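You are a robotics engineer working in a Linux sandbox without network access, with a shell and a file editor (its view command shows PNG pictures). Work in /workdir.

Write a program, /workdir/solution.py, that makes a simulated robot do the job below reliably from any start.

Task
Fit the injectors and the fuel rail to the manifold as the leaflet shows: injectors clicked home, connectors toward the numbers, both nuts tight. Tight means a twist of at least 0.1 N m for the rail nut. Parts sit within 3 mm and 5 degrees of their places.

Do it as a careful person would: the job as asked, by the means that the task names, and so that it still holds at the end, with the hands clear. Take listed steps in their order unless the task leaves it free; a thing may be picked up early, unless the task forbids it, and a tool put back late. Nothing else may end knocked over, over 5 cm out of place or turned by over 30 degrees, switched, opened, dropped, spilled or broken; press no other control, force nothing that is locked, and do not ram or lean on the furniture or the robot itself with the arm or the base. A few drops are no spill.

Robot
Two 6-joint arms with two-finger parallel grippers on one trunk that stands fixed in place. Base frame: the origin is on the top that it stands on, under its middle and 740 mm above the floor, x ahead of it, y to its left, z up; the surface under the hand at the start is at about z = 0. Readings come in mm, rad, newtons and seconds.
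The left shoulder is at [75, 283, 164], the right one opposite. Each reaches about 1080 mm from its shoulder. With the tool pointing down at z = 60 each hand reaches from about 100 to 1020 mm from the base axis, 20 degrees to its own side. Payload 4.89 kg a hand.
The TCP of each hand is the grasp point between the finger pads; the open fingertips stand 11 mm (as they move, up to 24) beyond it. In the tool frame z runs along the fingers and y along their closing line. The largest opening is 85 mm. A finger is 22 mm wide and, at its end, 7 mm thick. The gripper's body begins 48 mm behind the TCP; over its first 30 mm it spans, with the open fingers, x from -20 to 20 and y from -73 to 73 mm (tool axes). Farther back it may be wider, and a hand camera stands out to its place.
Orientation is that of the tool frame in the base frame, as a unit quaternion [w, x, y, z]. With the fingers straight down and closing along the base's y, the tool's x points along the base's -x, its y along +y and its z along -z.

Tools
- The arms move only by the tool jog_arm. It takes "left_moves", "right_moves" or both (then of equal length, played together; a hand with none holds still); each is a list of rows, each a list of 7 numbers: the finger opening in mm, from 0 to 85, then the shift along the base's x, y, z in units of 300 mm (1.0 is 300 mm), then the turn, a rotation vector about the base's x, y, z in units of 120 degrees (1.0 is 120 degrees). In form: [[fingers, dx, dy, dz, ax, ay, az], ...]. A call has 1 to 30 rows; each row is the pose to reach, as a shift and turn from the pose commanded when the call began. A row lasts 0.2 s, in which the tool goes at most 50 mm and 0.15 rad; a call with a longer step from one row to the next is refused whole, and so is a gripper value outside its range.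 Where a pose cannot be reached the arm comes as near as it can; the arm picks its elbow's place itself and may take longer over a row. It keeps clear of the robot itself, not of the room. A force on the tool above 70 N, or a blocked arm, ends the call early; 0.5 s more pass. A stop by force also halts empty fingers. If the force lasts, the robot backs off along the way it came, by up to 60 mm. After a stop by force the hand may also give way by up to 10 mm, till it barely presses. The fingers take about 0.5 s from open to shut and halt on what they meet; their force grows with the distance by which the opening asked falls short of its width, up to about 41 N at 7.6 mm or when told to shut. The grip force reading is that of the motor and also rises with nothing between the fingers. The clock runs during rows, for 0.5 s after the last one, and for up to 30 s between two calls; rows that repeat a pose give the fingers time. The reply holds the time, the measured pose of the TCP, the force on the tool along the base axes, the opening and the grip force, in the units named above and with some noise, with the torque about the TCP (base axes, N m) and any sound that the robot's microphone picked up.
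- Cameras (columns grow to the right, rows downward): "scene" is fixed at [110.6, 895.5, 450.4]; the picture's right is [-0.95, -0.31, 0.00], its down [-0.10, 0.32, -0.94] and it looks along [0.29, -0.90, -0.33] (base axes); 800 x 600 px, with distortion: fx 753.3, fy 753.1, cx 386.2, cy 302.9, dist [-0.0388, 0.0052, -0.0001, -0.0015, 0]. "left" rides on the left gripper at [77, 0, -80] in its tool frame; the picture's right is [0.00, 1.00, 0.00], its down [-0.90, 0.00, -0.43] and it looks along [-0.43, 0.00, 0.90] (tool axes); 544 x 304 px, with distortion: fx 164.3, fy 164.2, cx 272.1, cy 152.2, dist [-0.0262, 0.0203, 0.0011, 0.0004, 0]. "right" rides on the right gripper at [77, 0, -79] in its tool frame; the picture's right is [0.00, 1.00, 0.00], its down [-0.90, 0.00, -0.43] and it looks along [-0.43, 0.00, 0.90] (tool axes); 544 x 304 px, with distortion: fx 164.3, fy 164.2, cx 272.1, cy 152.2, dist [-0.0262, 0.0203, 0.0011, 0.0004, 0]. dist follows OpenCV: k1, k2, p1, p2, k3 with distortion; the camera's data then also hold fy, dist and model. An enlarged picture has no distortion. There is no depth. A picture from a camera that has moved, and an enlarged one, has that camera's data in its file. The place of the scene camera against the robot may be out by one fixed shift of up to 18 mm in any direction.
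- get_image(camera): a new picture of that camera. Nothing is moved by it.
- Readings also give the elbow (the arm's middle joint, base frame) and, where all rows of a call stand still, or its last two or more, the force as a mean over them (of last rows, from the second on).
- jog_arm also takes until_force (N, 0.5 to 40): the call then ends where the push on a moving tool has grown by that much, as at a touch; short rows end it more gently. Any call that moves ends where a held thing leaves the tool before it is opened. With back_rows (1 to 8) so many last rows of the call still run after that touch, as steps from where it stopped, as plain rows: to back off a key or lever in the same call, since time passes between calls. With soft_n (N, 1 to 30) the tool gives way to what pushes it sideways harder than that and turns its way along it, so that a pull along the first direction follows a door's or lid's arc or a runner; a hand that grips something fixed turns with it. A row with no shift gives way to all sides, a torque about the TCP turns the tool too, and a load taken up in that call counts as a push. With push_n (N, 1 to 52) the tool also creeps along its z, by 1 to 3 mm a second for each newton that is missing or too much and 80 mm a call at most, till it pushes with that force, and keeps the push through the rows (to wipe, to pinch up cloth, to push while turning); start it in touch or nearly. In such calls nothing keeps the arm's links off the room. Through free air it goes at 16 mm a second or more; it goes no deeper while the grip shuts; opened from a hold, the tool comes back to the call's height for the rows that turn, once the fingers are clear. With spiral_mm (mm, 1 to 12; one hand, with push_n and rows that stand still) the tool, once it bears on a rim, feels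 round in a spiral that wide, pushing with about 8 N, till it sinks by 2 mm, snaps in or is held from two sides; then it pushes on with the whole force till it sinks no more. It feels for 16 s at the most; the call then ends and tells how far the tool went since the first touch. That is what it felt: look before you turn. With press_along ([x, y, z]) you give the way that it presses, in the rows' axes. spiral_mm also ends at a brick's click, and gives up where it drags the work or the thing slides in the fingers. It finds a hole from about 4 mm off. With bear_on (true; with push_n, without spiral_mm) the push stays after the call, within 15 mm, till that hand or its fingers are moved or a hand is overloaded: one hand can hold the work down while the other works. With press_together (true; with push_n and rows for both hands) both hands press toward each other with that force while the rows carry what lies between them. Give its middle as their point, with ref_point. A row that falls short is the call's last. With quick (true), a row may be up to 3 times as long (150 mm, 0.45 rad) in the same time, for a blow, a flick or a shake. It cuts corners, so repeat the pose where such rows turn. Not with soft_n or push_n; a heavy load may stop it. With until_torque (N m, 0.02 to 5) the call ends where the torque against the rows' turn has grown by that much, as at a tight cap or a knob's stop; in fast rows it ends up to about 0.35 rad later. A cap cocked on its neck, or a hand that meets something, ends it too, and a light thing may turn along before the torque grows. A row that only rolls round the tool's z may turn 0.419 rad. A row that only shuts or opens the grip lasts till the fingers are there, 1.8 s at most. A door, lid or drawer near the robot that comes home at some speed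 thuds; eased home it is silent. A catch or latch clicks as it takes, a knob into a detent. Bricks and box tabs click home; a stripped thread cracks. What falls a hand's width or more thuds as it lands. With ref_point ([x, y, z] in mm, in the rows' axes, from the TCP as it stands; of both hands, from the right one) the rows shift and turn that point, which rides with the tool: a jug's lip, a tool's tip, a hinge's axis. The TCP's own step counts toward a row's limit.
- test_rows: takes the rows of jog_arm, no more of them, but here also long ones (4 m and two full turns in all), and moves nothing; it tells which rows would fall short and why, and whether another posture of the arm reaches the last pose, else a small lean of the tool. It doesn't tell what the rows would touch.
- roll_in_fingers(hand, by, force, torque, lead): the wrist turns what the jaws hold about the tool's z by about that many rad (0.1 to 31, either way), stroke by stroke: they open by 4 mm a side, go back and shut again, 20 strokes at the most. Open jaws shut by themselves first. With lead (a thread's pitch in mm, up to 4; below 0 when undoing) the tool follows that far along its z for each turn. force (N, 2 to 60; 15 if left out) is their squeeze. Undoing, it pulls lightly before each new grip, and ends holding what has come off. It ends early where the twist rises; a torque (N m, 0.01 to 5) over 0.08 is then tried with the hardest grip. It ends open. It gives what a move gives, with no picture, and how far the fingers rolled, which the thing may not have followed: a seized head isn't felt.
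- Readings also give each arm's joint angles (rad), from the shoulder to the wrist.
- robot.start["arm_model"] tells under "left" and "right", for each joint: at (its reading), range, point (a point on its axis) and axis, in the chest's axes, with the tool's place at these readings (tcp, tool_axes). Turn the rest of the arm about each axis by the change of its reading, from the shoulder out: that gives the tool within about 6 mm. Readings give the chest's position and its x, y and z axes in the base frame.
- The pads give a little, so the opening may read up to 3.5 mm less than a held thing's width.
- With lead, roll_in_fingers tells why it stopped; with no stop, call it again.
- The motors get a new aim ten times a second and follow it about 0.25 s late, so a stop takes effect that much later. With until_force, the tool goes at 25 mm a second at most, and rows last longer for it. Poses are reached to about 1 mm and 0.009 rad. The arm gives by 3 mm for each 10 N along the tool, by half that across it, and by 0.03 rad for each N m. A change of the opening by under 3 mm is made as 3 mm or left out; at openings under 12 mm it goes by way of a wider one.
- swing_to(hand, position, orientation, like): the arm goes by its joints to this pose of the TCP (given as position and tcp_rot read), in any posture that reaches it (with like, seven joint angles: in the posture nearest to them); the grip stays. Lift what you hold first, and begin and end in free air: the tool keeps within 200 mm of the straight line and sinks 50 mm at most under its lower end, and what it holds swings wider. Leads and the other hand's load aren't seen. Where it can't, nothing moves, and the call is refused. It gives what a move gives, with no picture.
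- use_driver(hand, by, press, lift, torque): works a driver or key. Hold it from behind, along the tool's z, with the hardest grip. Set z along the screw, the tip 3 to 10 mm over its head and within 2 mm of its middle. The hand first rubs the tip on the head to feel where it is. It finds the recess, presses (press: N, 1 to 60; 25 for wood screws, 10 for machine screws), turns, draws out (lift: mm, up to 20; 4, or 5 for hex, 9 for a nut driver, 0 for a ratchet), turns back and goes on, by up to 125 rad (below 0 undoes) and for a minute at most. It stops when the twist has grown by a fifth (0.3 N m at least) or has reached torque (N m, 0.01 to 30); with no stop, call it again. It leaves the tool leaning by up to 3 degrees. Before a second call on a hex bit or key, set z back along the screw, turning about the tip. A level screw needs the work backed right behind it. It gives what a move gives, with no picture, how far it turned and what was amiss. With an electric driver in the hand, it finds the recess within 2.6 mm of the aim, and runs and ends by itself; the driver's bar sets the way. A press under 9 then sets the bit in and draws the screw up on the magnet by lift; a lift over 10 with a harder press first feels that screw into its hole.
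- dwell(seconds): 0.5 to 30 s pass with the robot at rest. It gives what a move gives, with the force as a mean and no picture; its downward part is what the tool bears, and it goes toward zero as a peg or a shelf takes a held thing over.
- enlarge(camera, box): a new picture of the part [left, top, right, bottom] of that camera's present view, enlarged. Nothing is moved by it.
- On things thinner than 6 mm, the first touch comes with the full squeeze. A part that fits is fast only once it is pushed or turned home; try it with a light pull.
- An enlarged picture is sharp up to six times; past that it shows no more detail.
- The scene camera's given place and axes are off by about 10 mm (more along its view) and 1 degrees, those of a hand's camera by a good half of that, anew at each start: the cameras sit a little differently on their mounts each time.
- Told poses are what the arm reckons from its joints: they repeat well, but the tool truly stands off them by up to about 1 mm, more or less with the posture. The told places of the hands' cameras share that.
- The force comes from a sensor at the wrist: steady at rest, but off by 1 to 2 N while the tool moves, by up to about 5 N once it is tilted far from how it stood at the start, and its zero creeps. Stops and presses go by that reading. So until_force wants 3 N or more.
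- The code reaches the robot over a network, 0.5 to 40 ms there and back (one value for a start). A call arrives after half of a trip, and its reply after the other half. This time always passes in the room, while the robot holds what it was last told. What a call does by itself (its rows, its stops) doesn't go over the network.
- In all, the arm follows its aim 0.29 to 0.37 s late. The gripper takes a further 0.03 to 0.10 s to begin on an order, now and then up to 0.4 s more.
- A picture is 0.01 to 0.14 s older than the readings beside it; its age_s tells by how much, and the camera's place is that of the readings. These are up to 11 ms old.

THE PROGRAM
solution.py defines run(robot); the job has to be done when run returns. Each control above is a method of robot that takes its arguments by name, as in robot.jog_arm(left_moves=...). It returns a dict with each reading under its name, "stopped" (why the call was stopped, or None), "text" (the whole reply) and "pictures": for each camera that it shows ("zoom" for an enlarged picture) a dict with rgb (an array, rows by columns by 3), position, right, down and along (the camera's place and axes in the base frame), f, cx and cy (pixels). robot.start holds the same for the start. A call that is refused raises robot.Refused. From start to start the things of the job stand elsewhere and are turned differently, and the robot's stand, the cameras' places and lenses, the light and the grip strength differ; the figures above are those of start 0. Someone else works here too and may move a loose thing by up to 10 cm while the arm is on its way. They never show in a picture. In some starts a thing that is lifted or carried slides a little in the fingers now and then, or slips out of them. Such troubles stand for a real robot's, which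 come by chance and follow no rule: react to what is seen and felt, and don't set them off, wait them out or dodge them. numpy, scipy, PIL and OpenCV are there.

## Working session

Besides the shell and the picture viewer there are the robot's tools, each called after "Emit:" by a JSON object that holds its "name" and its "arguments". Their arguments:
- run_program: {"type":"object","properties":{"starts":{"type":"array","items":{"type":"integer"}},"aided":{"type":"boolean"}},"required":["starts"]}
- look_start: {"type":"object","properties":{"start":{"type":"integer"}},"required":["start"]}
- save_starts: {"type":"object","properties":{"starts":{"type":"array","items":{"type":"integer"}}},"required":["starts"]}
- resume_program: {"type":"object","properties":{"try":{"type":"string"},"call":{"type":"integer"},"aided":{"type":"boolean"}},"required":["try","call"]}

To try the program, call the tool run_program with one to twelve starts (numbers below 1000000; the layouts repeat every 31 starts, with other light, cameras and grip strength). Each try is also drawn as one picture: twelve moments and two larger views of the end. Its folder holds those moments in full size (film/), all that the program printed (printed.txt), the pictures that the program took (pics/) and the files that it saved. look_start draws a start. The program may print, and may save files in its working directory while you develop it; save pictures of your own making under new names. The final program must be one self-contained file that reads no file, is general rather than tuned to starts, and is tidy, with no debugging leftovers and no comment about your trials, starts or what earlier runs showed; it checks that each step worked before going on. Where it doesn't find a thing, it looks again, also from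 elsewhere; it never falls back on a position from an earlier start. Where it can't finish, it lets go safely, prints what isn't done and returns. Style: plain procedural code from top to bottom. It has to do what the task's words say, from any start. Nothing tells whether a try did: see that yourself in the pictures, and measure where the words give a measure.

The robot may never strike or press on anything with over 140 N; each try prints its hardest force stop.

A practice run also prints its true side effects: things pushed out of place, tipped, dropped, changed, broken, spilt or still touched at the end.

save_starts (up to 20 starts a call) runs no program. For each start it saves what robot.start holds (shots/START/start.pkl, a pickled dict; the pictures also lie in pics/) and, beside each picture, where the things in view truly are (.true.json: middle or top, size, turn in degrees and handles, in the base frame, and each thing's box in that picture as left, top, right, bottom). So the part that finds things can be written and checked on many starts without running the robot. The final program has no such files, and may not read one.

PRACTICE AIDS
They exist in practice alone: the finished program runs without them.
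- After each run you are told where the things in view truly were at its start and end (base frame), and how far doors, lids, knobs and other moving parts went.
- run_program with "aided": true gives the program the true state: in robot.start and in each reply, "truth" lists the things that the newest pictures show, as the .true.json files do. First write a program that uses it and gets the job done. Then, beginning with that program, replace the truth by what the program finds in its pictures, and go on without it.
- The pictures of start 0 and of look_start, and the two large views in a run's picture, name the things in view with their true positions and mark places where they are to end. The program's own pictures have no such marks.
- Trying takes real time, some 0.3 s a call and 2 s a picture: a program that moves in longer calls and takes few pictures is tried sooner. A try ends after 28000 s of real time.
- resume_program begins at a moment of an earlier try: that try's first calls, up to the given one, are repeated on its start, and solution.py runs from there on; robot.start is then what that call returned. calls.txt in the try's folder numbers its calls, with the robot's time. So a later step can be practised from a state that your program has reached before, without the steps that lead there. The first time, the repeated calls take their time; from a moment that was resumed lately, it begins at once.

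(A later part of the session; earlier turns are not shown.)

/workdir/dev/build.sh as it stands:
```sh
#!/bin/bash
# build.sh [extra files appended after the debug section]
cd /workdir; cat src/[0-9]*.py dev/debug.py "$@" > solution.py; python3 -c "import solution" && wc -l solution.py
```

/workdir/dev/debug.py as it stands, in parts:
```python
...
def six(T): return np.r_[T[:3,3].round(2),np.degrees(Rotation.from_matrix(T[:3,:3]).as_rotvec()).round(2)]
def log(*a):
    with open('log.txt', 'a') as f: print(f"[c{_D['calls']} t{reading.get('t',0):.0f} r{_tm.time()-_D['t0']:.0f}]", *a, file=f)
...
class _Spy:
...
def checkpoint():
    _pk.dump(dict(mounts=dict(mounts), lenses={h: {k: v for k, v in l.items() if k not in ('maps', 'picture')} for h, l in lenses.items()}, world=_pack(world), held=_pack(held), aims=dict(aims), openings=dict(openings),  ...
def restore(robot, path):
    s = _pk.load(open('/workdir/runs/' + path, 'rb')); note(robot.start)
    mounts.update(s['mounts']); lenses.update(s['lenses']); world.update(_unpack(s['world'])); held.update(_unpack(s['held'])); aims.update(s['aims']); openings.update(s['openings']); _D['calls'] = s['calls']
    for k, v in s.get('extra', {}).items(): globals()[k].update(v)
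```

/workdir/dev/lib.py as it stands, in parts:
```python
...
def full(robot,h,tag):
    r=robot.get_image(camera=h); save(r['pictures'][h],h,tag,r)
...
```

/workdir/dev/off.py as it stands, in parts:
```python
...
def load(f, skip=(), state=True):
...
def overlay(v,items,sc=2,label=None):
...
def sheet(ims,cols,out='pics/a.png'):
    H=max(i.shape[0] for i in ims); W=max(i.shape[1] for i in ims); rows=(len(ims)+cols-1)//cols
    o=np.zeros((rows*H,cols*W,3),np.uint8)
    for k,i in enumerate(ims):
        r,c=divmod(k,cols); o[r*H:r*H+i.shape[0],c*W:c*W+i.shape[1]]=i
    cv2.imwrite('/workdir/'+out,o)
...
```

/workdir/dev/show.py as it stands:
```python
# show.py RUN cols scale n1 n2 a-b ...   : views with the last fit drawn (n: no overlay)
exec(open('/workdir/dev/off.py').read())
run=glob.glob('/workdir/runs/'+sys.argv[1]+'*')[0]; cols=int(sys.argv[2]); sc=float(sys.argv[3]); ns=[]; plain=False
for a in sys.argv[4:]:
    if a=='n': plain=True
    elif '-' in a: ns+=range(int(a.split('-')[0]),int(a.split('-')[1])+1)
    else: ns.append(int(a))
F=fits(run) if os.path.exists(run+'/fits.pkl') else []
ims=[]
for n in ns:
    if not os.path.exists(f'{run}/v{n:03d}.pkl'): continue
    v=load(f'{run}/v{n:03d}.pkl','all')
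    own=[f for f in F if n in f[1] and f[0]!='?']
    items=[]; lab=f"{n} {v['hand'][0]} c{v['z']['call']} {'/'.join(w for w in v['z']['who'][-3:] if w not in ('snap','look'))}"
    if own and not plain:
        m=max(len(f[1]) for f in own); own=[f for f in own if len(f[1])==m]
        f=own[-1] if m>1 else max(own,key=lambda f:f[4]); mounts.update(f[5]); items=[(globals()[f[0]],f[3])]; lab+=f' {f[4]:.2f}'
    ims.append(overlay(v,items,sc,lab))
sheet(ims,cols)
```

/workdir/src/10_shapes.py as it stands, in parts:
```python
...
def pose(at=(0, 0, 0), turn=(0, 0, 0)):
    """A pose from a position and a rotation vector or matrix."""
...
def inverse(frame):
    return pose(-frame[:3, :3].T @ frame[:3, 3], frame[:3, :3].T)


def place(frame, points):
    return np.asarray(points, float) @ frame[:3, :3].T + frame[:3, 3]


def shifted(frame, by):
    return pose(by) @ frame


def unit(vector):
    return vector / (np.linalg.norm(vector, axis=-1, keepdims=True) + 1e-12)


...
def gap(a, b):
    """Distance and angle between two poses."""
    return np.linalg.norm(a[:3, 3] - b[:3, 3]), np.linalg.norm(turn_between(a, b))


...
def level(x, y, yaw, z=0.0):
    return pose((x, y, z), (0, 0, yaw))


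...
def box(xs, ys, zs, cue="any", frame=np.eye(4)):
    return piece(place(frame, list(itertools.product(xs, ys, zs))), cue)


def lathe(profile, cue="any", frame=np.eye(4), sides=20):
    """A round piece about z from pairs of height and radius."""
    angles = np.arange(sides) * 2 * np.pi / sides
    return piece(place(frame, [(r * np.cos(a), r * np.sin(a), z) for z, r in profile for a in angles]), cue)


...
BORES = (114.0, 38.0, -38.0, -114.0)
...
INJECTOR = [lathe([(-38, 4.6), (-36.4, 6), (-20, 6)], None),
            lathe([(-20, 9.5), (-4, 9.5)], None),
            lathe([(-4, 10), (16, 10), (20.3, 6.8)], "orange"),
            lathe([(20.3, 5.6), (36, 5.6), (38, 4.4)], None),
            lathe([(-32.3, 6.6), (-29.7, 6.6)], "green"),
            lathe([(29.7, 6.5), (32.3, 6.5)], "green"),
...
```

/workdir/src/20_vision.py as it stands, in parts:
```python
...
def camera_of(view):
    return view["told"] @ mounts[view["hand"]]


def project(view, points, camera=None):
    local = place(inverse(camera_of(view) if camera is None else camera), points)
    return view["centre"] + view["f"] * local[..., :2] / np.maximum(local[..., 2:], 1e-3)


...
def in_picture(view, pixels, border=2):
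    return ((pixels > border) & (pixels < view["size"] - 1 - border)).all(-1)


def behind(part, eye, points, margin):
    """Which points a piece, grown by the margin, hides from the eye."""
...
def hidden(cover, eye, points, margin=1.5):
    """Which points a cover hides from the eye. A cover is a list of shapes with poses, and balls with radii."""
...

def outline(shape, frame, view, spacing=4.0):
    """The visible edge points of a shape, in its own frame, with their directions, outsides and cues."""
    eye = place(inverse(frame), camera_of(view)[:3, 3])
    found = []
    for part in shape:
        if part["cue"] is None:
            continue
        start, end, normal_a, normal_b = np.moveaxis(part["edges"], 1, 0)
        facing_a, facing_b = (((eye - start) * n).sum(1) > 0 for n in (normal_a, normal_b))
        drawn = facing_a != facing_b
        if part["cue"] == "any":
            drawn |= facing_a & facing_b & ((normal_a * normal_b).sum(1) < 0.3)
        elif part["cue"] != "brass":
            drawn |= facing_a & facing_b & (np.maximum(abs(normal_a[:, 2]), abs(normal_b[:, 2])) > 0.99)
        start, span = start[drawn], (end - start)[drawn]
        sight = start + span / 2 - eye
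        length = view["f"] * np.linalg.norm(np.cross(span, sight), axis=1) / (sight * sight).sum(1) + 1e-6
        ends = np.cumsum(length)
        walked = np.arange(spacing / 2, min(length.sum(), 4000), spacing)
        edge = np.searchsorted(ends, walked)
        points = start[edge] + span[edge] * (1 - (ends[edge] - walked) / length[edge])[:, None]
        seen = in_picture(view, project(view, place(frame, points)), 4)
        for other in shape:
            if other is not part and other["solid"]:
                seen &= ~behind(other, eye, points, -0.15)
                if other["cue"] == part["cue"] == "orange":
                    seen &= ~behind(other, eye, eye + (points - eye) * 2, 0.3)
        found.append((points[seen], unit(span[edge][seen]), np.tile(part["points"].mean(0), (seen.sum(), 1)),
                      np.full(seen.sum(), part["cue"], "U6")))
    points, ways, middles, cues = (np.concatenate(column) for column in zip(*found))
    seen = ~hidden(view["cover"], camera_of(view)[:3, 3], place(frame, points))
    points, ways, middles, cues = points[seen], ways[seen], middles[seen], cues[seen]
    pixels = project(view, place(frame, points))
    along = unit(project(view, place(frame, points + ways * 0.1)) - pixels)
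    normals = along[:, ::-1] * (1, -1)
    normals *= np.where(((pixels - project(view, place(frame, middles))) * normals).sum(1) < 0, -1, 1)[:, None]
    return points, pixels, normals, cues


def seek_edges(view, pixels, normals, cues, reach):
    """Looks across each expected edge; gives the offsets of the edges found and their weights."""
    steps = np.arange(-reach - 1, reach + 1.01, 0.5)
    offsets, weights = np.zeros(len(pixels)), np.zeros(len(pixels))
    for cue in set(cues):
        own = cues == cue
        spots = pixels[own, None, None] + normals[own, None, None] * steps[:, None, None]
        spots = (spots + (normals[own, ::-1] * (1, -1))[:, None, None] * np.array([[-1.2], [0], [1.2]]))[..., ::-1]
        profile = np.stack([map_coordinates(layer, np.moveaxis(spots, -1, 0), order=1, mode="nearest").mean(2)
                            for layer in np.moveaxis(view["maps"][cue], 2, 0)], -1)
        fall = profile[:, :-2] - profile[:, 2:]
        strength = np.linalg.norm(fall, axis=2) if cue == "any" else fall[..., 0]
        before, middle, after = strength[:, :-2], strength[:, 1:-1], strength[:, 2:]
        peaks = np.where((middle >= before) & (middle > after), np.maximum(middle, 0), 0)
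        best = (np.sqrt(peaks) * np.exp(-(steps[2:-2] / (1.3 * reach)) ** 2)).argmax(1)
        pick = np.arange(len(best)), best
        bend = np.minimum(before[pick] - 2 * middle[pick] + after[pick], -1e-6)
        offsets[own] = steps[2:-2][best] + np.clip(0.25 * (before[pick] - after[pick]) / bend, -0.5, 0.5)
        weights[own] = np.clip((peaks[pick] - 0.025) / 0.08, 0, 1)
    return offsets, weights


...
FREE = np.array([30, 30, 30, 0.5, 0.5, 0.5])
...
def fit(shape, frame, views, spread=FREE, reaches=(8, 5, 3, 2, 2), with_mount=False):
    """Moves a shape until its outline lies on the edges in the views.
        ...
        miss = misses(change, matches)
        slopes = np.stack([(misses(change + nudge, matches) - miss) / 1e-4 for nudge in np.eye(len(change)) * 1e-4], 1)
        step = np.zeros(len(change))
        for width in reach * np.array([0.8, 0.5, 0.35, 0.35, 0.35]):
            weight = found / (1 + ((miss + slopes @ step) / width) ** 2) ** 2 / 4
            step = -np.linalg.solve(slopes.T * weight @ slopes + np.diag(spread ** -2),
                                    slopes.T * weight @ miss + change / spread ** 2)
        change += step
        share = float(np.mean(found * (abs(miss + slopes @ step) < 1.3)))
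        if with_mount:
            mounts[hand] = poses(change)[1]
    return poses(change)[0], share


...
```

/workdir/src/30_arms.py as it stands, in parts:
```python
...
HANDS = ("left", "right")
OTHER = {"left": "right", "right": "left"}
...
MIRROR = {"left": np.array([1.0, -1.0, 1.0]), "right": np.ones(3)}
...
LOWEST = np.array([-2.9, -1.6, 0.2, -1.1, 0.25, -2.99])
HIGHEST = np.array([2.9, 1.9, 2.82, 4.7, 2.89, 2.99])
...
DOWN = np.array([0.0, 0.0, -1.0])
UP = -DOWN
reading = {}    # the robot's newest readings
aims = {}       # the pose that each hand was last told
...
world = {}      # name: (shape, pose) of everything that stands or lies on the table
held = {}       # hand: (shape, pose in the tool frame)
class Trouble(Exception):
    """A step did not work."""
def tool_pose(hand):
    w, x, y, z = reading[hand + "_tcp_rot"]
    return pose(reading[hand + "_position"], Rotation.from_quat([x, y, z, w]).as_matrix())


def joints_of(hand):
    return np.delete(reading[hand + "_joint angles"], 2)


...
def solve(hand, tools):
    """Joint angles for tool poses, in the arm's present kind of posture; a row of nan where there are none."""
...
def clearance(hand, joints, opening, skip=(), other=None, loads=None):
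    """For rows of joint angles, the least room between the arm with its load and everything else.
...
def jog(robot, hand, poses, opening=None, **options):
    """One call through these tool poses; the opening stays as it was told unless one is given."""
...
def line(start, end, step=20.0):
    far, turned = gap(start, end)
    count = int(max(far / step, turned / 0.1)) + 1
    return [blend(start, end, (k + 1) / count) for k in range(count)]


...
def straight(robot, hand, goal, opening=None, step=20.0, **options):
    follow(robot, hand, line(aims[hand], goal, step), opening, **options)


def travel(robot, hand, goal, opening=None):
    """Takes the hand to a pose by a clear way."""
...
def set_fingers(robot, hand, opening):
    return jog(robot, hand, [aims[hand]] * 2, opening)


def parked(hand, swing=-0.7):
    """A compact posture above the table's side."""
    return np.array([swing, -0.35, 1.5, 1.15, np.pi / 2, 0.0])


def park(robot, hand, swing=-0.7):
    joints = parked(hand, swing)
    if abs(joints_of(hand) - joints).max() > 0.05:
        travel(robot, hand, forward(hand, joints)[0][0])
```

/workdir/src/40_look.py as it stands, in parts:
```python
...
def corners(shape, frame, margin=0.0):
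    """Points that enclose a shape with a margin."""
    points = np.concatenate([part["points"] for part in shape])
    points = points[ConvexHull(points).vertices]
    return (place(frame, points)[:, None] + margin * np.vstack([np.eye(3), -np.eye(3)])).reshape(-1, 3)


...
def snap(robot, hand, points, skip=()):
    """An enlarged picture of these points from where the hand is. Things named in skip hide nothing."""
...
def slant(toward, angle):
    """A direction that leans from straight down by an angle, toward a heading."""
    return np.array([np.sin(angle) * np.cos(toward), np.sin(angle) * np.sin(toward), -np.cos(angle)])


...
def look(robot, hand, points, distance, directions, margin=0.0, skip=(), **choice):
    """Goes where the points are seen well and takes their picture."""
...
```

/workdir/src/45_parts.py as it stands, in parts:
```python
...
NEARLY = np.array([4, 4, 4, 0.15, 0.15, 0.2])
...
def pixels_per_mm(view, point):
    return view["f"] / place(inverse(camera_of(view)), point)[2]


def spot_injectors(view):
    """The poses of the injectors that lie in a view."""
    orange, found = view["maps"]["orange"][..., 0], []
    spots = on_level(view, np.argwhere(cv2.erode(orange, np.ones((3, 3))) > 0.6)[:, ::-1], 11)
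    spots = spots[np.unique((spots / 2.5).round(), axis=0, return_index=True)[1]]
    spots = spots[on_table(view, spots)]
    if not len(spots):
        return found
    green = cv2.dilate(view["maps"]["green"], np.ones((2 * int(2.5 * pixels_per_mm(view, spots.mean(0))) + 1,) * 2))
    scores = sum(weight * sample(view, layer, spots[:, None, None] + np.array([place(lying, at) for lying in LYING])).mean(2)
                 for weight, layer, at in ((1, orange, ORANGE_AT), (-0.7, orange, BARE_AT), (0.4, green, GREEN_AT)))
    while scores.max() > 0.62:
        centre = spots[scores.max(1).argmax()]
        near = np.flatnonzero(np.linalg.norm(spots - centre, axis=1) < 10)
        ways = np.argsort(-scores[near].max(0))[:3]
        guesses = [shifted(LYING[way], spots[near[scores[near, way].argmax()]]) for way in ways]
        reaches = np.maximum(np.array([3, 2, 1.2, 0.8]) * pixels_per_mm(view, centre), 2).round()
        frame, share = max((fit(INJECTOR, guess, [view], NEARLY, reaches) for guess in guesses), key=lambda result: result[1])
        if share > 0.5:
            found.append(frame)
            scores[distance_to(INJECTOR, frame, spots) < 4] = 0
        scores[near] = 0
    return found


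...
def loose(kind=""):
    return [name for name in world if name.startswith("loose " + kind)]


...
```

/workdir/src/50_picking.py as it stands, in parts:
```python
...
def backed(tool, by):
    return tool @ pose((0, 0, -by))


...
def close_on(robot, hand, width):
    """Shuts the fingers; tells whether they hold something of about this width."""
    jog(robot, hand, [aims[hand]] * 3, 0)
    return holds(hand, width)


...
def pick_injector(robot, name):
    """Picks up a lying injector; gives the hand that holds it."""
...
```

View /workdir/pics/a.png

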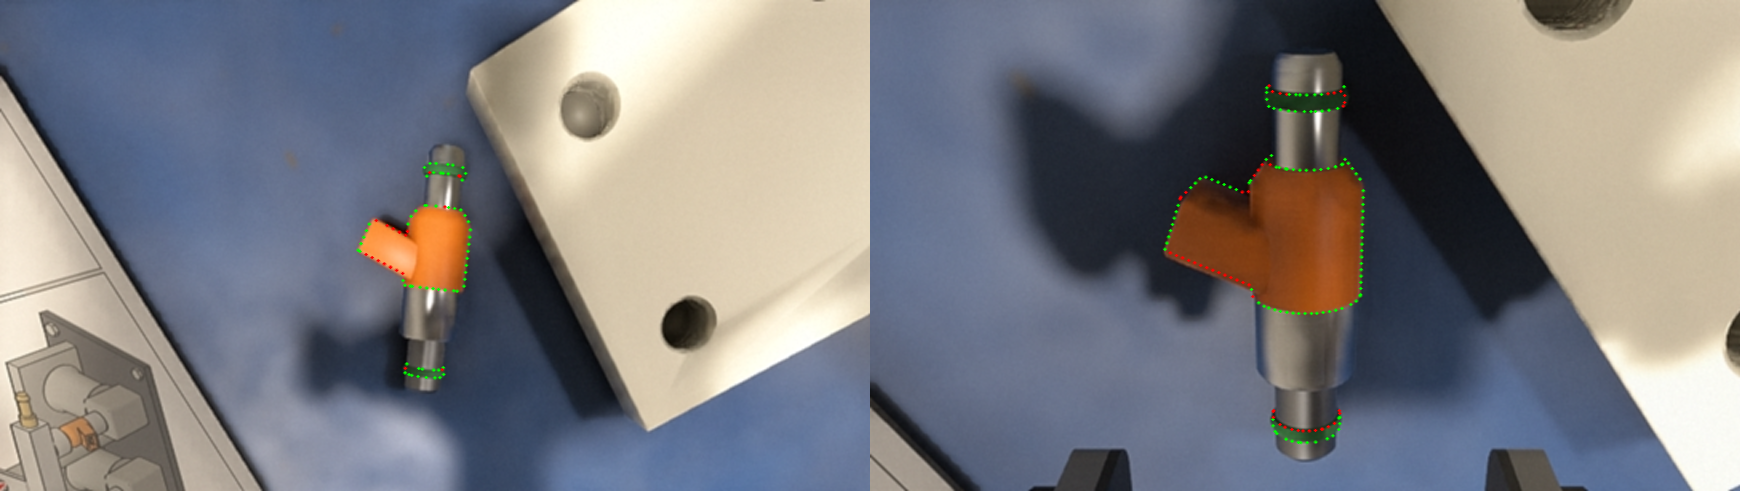

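```bash
cd /workdir && python3 - <<'EOF'
p='src/45_parts.py'; s=open(p).read()
s=s.replace('''def spot_injectors(view):''','''def orange_match(view, frame):
    """The overlap of an injector's orange parts with the orange patches that they touch in a view."""
    drawn = np.zeros(view["size"][::-1], np.uint8)
    for part in INJECTOR:
        if part["cue"] == "orange":
            pixels = project(view, place(frame, part["points"])).clip(-1e4, 1e4).round().astype(np.int32)
            cv2.fillConvexPoly(drawn, cv2.convexHull(pixels), 1)
    _, labels = cv2.connectedComponents((view["maps"]["orange"][..., 0] > 0.5).astype(np.uint8))
    patches = np.isin(labels, labels[(drawn > 0) & (labels > 0)])
    return (patches & drawn).sum() / max((patches | drawn).sum(), 1)


def best_injector(guesses, views, spread):
    """Fits an injector from each guess; gives the best pose and the share of its outline that is seen."""
    scale = max(pixels_per_mm(view, guesses[0][:3, 3]) for view in views)
    reaches = np.maximum(np.array([3, 2, 1.2, 0.7, 0.4]) * scale, 2).round()
    fits = [fit(INJECTOR, guess, views, spread, reaches) for guess in guesses]
    return max(fits, key=lambda found: found[1] + 3 * np.mean([orange_match(view, found[0]) for view in views]))


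def spot_injectors(view):''')
s=s.replace('''        reaches = np.maximum(np.array([3, 2, 1.2, 0.8]) * pixels_per_mm(view, centre), 2).round()
        frame, share = max((fit(INJECTOR, guess, [view], NEARLY, reaches) for guess in guesses), key=lambda result: result[1])
''','''        frame, share = best_injector(guesses, [view], NEARLY)
''')
open(p,'w').write(s)
EOF
cat > src/55_injectors.py <<'EOF'
# ---------------------------------------------------------------- the injectors

# The tool in the injector's frame when it holds the body from the inlet's end.
END_GRIP = pose((0, 0, 23.5), np.diag([1.0, -1.0, -1.0]))
SEAT_HEIGHT = 72.0


def seat_of(y):
    return world["manifold"][1] @ level(0, y, np.pi, SEAT_HEIGHT)


def load_of(hand):
    return tool_pose(hand) @ held[hand][1]


def meeting(giver):
    """Tool poses of the giver and the taker at which both have room to pass the held injector on."""
    taker, side = OTHER[giver], -MIRROR[giver][1]
    frames = []
    for x, y, toward, angle, spin in itertools.product((300, 380), (0, -70, 70), (0, -0.5, 0.5), (0.8, 0.5, 1.1), range(12)):
        lean = unit(np.cross(DOWN, slant(side * np.pi / 2 + toward, angle))) * angle
        frames.append(pose((x, y, 320), lean) @ level(0, 0, spin * np.pi / 6))
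    frames = np.array(frames)
    gives, takes = frames @ inverse(held[giver][1]), frames @ END_GRIP
    give_joints, take_joints, wait_joints = solve(giver, gives), solve(taker, takes), solve(taker, takes @ pose((0, 0, -70)))
    costs = (np.linalg.norm(give_joints - joints_of(giver), axis=1) + np.linalg.norm(take_joints - parked(taker, 0.2), axis=1)
             + 0 * wait_joints.sum(1))
    for joints in (give_joints, take_joints):
        costs += 4 * np.clip(0.35 - np.minimum(joints - LOWEST, HIGHEST - joints), 0, 1).sum(1)
    for k in np.argsort(costs)[:min(60, np.isfinite(costs).sum())]:
        if (clearance(giver, give_joints[k], 19, other=(wait_joints[k], 60))[0] > 15
                and clearance(taker, wait_joints[k], 60, other=(give_joints[k], 19))[0] > 15
                and clearance(taker, take_joints[k], 32, other=(give_joints[k], 19), loads={})[0] > 0):
            return gives[k], takes[k]
    raise Trouble("the hands find no place to meet")


def measure_injector(hand, views):
    """Finds how the injector lies in the hand."""
    frame, share = best_injector([load_of(hand) @ level(0, 0, spin) for spin in (0, -0.4, 0.4)], views, FREE / 4)
    log('measured', six(inverse(load_of(hand)) @ frame), round(share, 2), [round(orange_match(view, frame), 2) for view in views])
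    held[hand] = (INJECTOR, inverse(tool_pose(hand)) @ frame)
    return frame


def hand_over(robot, giver):
    """Passes the injector to the other hand, which takes it from the inlet's end."""
    taker = OTHER[giver]
    give, take = meeting(giver)
    travel(robot, giver, give)
    travel(robot, taker, backed(take, 70), 60)
    points = corners(INJECTOR, load_of(giver), 10)
    frame = measure_injector(giver, [snap(robot, hand, points) for hand in HANDS])
    take = frame @ END_GRIP
    log('room', clearance(taker, solve(taker, take), 32, loads={}))
    straight(robot, taker, backed(take, 45), 32)
    straight(robot, taker, take, step=5, until_force=8)
    if not close_on(robot, taker, 20):
        raise Trouble("the other hand doesn't get hold of the injector")
    log('both', reading[taker + '_ft_force'], reading[giver + '_ft_force'], reading[taker + '_opening'], reading[giver + '_opening'])
    set_fingers(robot, giver, 30)
    del held[giver]
    held[taker] = (INJECTOR, inverse(tool_pose(taker)) @ frame)
    straight(robot, giver, backed(aims[giver], 70), step=12)
    return taker
EOF
cat > dev/x3.py <<'EOF'
def run(robot):
    robot=_Spy(robot); restore(robot,'008_start0/state0051.pkl')
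    name=min(loose('inj'),key=lambda n:gap(world[n][1],level(437,299,0))[0])
    h=pick_injector(robot,name)
    h=hand_over(robot,h); o=OTHER[h]
    set_fingers(robot,o,60)
    measure_injector(h,[snap(robot,k,corners(INJECTOR,load_of(h),10)) for k in HANDS])
    park(robot,o)
    seat=seat_of(BORES[0])
    travel(robot,h,shifted(seat,UP*45)@inverse(held[h][1]))
    P=np.vstack([corners(INJECTOR,load_of(h),3),corners(INJECTOR[:1],seat)])
    s=-MIRROR[h][1]
    v1=look(robot,o,P,220,[slant(s*a,b) for b in (0.9,0.75) for a in (1.0,0.7,1.3,0.4)],5)
    v2=snap(robot,h,P)
    measure_injector(h,[v1,v2])
    straight(robot,h,shifted(seat,UP*24)@inverse(held[h][1]))
    checkpoint()
    jog(robot,h,line(aims[h],shifted(seat,UP*-6)@inverse(held[h][1]),3),until_force=10)
    log('at',six(inverse(seat)@load_of(h)))
    snap(robot,o,P)
    jog(robot,h,[aims[h]]*10,push_n=50)
    log('at',six(inverse(seat)@load_of(h)))
    measure_injector(h,[snap(robot,k,P) for k in HANDS])
    log('at',six(inverse(seat)@load_of(h)))
    set_fingers(robot,h,36); T=load_of(h); del held[h]
    straight(robot,h,backed(aims[h],50))
    T,sh=best_injector([T],[snap(robot,k,P) for k in HANDS],FREE/4); log(six(inverse(seat)@T),sh)
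    world['seated 0']=(INJECTOR,T)
    checkpoint()
EOF
dev/build.sh dev/x3.py
```

```text
1241 solution.py
```

Emit:
{"name": "resume_program", "arguments": {"try": "008_start0", "call": 51, "aided": true}}

```text
start 0: the program crashed; ended at 157 s after 36 calls; force stops 0; side effects: none; picture: runs/009_start0/film.png
truly, at the start (base frame, mm): fuel rail middle [186.0, -211.0, 17.0], turned 163.0 degrees; orange injector middle [451.0, 99.0, 13.0], turned 21.0 degrees; orange injector middle [437.0, 299.0, 9.0], turned -36.0 degrees; orange injector middle [153.0, 325.0, 9.0], turned -148.0 degrees; orange injector middle [298.0, 72.0, 15.0], turned -169.0 degrees; rail nut middle [553.0, -346.0, 7.0], turned 148.0 degrees; rail nut middle [461.0, -59.0, 7.0], turned -126.0 degrees; fuel rail leaflet middle [612.0, 178.0, 133.0], turned -92.0 degrees
truly, at the end (base frame, mm): fuel rail middle [186.0, -211.0, 17.0], turned 163.0 degrees; orange injector middle [451.0, 99.0, 13.0], turned 21.0 degrees; orange injector middle [328.0, 144.0, 72.0], turned -87.0 degrees; orange injector middle [153.0, 325.0, 9.0], turned -148.0 degrees; orange injector middle [298.0, 72.0, 15.0], turned -169.0 degrees; rail nut middle [553.0, -346.0, 7.0], turned 148.0 degrees; rail nut middle [461.0, -59.0, 7.0], turned -126.0 degrees; fuel rail leaflet middle [612.0, 178.0, 133.0], turned -92.0 degrees
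Traceback (most recent call last):
  File "solution.py", line 1238, in run
    straight(robot,h,backed(aims[h],50))
    ~~~~~~~~^^^^^^^^^^^^^^^^^^^^^^^^^^^^
  File "solution.py", line 635, in straight
    follow(robot, hand, line(aims[hand], goal, step), opening, **options)
    ~~~~~~^^^^^^^^^^^^^^^^^^^^^^^^^^^^^^^^^^^^^^^^^^^^^^^^^^^^^^^^^^^^^^^
  File "solution.py", line 630, in follow
    raise Trouble(f"the {hand} hand stopped short: {reply['stopped']}")
<run_path>.Trouble: the right hand stopped short: None
```

```bash
cd /workdir && cat runs/009_start0/log.txt | cut -c1-400; python3 dev/show.py 009 3 1.15 3-12
```

```text
[c56 t109 r72] inj [431.17 303.32  10.42  87.18 -26.25 -29.96] 0.710802841424942 [436.84 299.22  10.13] [-0.59 -0.81  0.01] [ 0.81 -0.59 -0.04]
[c56 t109 r72] grip left -0.7 [ -0.66  16.13 -16.91  71.25 -68.39  70.84] 32
[c59 t111 r74]    jog_arm left {'until_force': 8} | None | [] [441.1, 317.4, 26.8] F [0.2, -0.2, 0.6] M [0.03, 0.02, 0.01] op 32.5 0.1
[c66 t125 r87] measured [-0.42 -0.77 -0.31  0.35  0.23 -4.58] 0.48 [np.float64(0.9), np.float64(0.75)]
[c66 t125 r87] room [5.87]
[c68 t126 r91]    jog_arm right {'until_force': 8} | None | [] [294.2, 59.7, 339.6] F [0.9, -1.9, -0.3] M [0.25, 0.1, 0.18] op 31.9 0.0
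[c69 t130 r92] both [-0.1, -3.1, -0.1] [1.7, 0.5, -1.9] 19.5 18.9
[c74 t135 r97] measured [ 0.    0.03 -0.71 -0.22 -0.47  0.2 ] 0.5 [np.float64(0.15), np.float64(0.75)]
[c79 t146 r109] measured [-0.39 -0.54  0.01  0.02  0.31 -0.11] 0.46 [np.float64(0.33), np.float64(0.78)]
[c81 t147 r114]    jog_arm right {'until_force': 10} | stopped in row 10 (right hand): the force on the tool changed by as much as was asked; the commanded pose now lies on the row's line, as far along as the tool got | ["stopped in row 10 (right hand): the force on the tool changed by as much as was asked; the commanded pose now lies on the row's line, as far along as the tool got"] [334.9, 144.3
[c81 t150 r114] at [0.39 0.24 0.45 0.12 0.1  0.12]
[c83 t150 r117]    jog_arm right {'push_n': 50} | None | ['heard: snap'] [335.6, 144.0, 89.4] F [-8.3, -15.6, 48.1] M [-0.38, 0.15, -0.04] op 19.5 41.0
[c83 t153 r117] at [-0.4   0.54 -6.45  0.12  0.33  0.01]
[c85 t153 r118] measured [ 1.28 -1.31  5.46 -1.88  1.45  9.15] 0.5 [np.float64(0.37), np.float64(0.8)]
[c85 t153 r118] at [ 0.91 -0.78 -1.   -1.74  1.77  9.16]
```

View /workdir/pics/a.png

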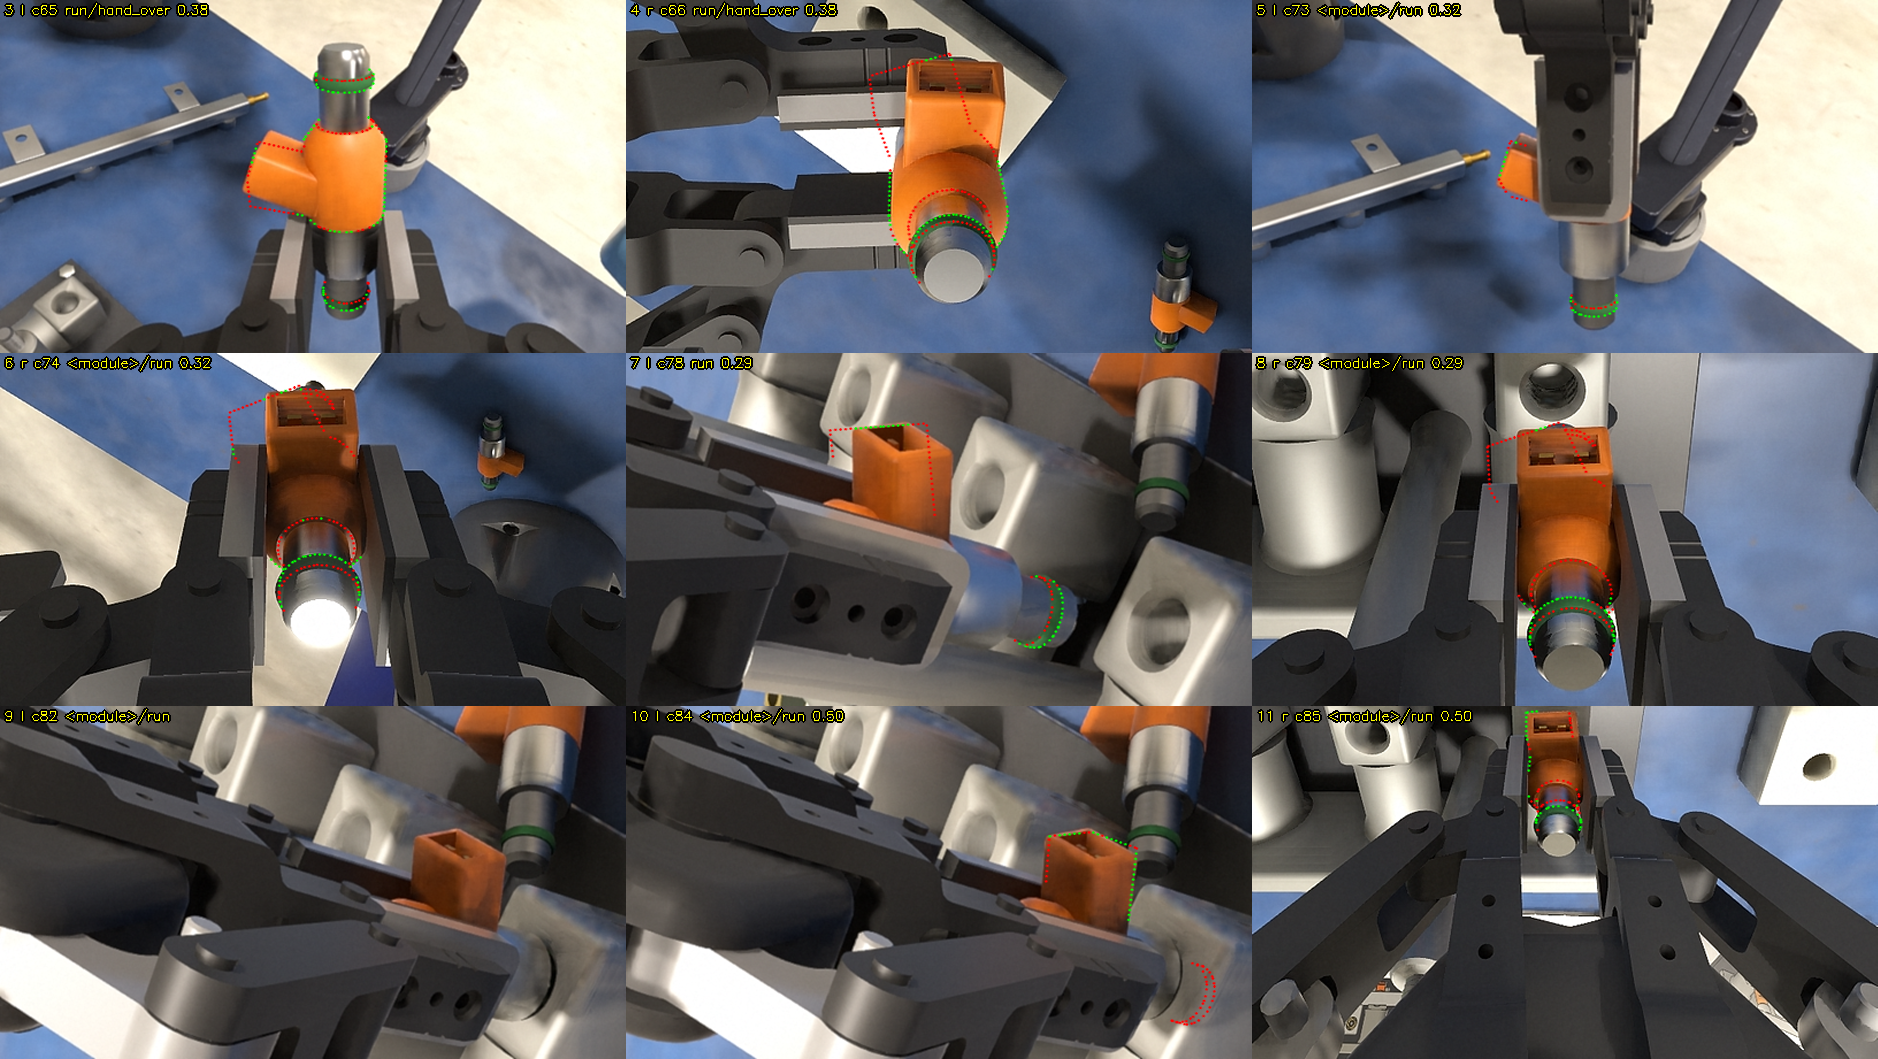

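```bash
cd /workdir && python3 - <<'EOF'
p='src/20_vision.py'; s=open(p).read()
a=s.index('def outline'); b=s.index('def seek_edges')
s=s[:a]+'''def outline(shape, frame, view, spacing=4.0):
    """The visible edge points of a shape in its own frame, with their pixels, outward normals and cues."""
    eye = place(inverse(frame), camera_of(view)[:3, 3])
    found = []
    for part in shape:
        if part["cue"] is None:
            continue
        start, end, normal_a, normal_b = np.moveaxis(part["edges"], 1, 0)
        facing_a, facing_b = (((eye - start) * n).sum(1) > 0 for n in (normal_a, normal_b))
        drawn, outward = facing_a != facing_b, normal_a + normal_b
        if part["cue"] == "any":
            drawn |= facing_a & facing_b & ((normal_a * normal_b).sum(1) < 0.3)
        elif part["cue"] != "brass":
            rims = facing_a & facing_b & (np.maximum(abs(normal_a[:, 2]), abs(normal_b[:, 2])) > 0.99)
            drawn, outward = drawn | rims, np.where(rims[:, None], outward * (0, 0, 1), outward)
        start, span, outward = start[drawn], (end - start)[drawn], outward[drawn]
        sight = start + span / 2 - eye
        length = view["f"] * np.linalg.norm(np.cross(span, sight), axis=1) / (sight * sight).sum(1) + 1e-6
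        ends = np.cumsum(length)
        walked = np.arange(spacing / 2, min(length.sum(), 4000), spacing)
        edge = np.searchsorted(ends, walked)
        points = start[edge] + span[edge] * (1 - (ends[edge] - walked) / length[edge])[:, None]
        seen = in_picture(view, project(view, place(frame, points)), 4)
        for other in shape:
            if other is not part and other["solid"]:
                seen &= ~behind(other, eye, points, -0.15)
                if other["cue"] == part["cue"] == "orange":
                    seen &= ~behind(other, eye, eye + (points - eye) * 2, 0.3)
        found.append((points[seen], unit(span[edge][seen]), outward[edge][seen], np.full(seen.sum(), part["cue"], "U6")))
    points, ways, outward, cues = (np.concatenate(column) for column in zip(*found))
    seen = ~hidden(view["cover"], camera_of(view)[:3, 3], place(frame, points))
    points, ways, outward, cues = points[seen], ways[seen], outward[seen], cues[seen]
    pixels, along, away = (project(view, place(frame, points + nudge * 0.1)) for nudge in (0, ways, outward))
    normals = unit(along - pixels)[:, ::-1] * (1, -1)
    normals *= np.where(((away - pixels) * normals).sum(1) < 0, -1, 1)[:, None]
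    return points, pixels, normals, cues


'''+s[b:]
s=s.replace("(abs(miss + slopes @ step) < 1.3)","(abs(miss + slopes @ step) < 0.65 * reach)")
open(p,'w').write(s)
p='dev/show.py'; s=open(p).read()
s=s.replace("f=own[-1] if m>1 else max(own,key=lambda f:f[4]);","own=[f for f in own if f[1]==own[-1][1] and f[0]==own[-1][0]]; f=max(own,key=lambda f:f[4]);")
open(p,'w').write(s)
EOF
cat > dev/dims.py <<'EOF'
exec(open('/workdir/dev/off.py').read())
def tune(build,P,sets,reach=4,steps=(.5,.3,.2,.1),sig=1.3,spread=FREE/4):
    """sets: list of [T, views]"""
    def cost(P):
        sh=build(P); a=b=0
        for T,V in sets:
            for v in V:
                _,px,n,c=outline(sh,T,v,5); o,w=seek_edges(v,px,n,c,reach); a+=(w*np.exp(-o**2/2/sig**2)).sum(); b+=len(w)
        return a/b
    for d in steps:
        for s in sets: s[0]=fit(build(P),s[0],s[1],spread,(6,4,3))[0]
        best=cost(P)
        for k in P:
            for sg in (1,-1):
                moved=False
                for _ in range(4):
                    Q=dict(P); Q[k]+=sg*d; c=cost(Q)
                    if c>best: best,P,moved=c,Q,True
                    else: break
                if moved: break
        print(round(best,3),{k:round(v,2) for k,v in P.items()},flush=True)
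    return P
EOF
cat > dev/t5.py <<'EOF'
exec(open('/workdir/dev/dims.py').read())
F=fits('runs/009_start0'); sets=[]
for ns in ((1,2),(3,4),(5,6),(7,8)):
    V=[load(f'runs/009_start0/v{n:03d}.pkl','all') for n in ns]
    sets.append([max((f for f in F if tuple(f[1])==ns),key=lambda f:f[4])[3],V])
def inj(P):
    ring=lambda z,r,rs,h: lathe([(z-h,rs+.05),(z-h/2,r-.2),(z,r),(z+h/2,r-.2),(z+h,rs+.05)],'green')
    return [lathe([(P['n0'], P['nr0']), (P['n1'], P['nr']), (P['s0'], P['nr'])], 'any'),
            lathe([(P['s0'], P['sr']), (P['b0'], P['sr'])], 'any'),
            lathe([(P['b0'], P['br']), (P['b1'], P['br']), (P['b2'], P['ir']+P['bt'])], "orange"),
            lathe([(P['b2'], P['ir']), (P['i1'], P['ir']), (38, P['ir2'])], 'any'),
            ring(P['g0'],P['gr0'],P['nr'],P['gh']), ring(P['g1'],P['gr1'],P['ir'],P['gh']),
            box((-18, 0), (-P['cy'], P['cy']), (-P['cz'], P['cz']), "orange", pose((P['cx'], 0, P['ch']), (0, -P['ca']/20, 0)))]
P=dict(n0=-38,nr0=4.6,n1=-36.4,nr=6,s0=-20,sr=9.5,b0=-4,br=10,b1=16,b2=20.3,bt=1.0,ir=5.6,i1=36,ir2=4.4,g0=-31,gr0=6.6,g1=31,gr1=6.5,gh=1.3,cy=7,cz=5.2,cx=22.2,ch=9.9,ca=7)
P=tune(inj,P,sets)
for T,V in sets: print(six(T),fit(inj(P),T,V,FREE/4,(4,3))[1])
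sheet([overlay(v,[(inj(P),T)],1.15) for T,V in sets for v in V],3)
import json
for n in (8,9,10,11): print(n,[ (t['centre'],t['yaw'],t['tilt']) for t in load(f'runs/009_start0/v{n:03d}.pkl')['z']['truth'] if 'inj' in t['name'] and t['centre'][2]>40])
EOF
time python3 dev/t5.py
```

```text
0.649 {'n0': -38, 'nr0': 4.6, 'n1': -36.4, 'nr': 6, 's0': -19.5, 'sr': 9.5, 'b0': -4, 'br': 10, 'b1': 15.5, 'b2': 20.3, 'bt': -0.5, 'ir': 5.6, 'i1': 36.5, 'ir2': 4.4, 'g0': -31, 'gr0': 7.1, 'g1': 31, 'gr1': 7.0, 'gh': 1.3, 'cy': 7, 'cz': 5.2, 'cx': 22.2, 'ch': 9.9, 'ca': 7}
0.683 {'n0': -38, 'nr0': 4.6, 'n1': -36.4, 'nr': 6, 's0': -19.2, 'sr': 9.5, 'b0': -4, 'br': 10, 'b1': 15.5, 'b2': 20.0, 'bt': -0.5, 'ir': 5.6, 'i1': 36.8, 'ir2': 3.8, 'g0': -31, 'gr0': 7.1, 'g1': 31, 'gr1': 7.0, 'gh': 1.6, 'cy': 7.3, 'cz': 5.2, 'cx': 22.2, 'ch': 9.9, 'ca': 6.7}
0.706 {'n0': -37.8, 'nr0': 4.8, 'n1': -36.4, 'nr': 6, 's0': -19.4, 'sr': 9.5, 'b0': -4.2, 'br': 10, 'b1': 15.5, 'b2': 20.0, 'bt': -0.5, 'ir': 5.8, 'i1': 36.6, 'ir2': 4.2, 'g0': -31, 'gr0': 7.1, 'g1': 31, 'gr1': 6.8, 'gh': 1.6, 'cy': 7.3, 'cz': 5.2, 'cx': 22.2, 'ch': 9.9, 'ca': 6.9}
0.72 {'n0': -37.8, 'nr0': 4.8, 'n1': -36.4, 'nr': 6, 's0': -19.4, 'sr': 9.5, 'b0': -4.1, 'br': 9.9, 'b1': 15.5, 'b2': 20.0, 'bt': -0.3, 'ir': 5.8, 'i1': 36.6, 'ir2': 4.2, 'g0': -31, 'gr0': 7.0, 'g1': 31, 'gr1': 6.8, 'gh': 1.6, 'cy': 7.4, 'cz': 5.2, 'cx': 22.1, 'ch': 9.8, 'ca': 6.9}
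[431.21 303.47  10.02  88.7  -23.29 -33.58] 0.8101146239189243
[299.25  70.23 319.49  30.64   1.92 -62.3 ] 0.8318911526151883
[299.41  70.65 318.76  30.18   1.55 -61.98] 0.819074645187719
[ 337.24  145.22  117.28    0.54    0.86 -179.1 ] 0.8067978190306179
8 [([330.0, 144.0, 118.0], -88.0, 1)]
9 [([328.0, 144.0, 74.0], -87.0, 1)]
10 [([328.0, 144.0, 72.0], -87.0, 1)]
11 [([328.0, 144.0, 72.0], -87.0, 1)]
real	0m15.308s
user	0m15.407s
sys	0m0.064s
```

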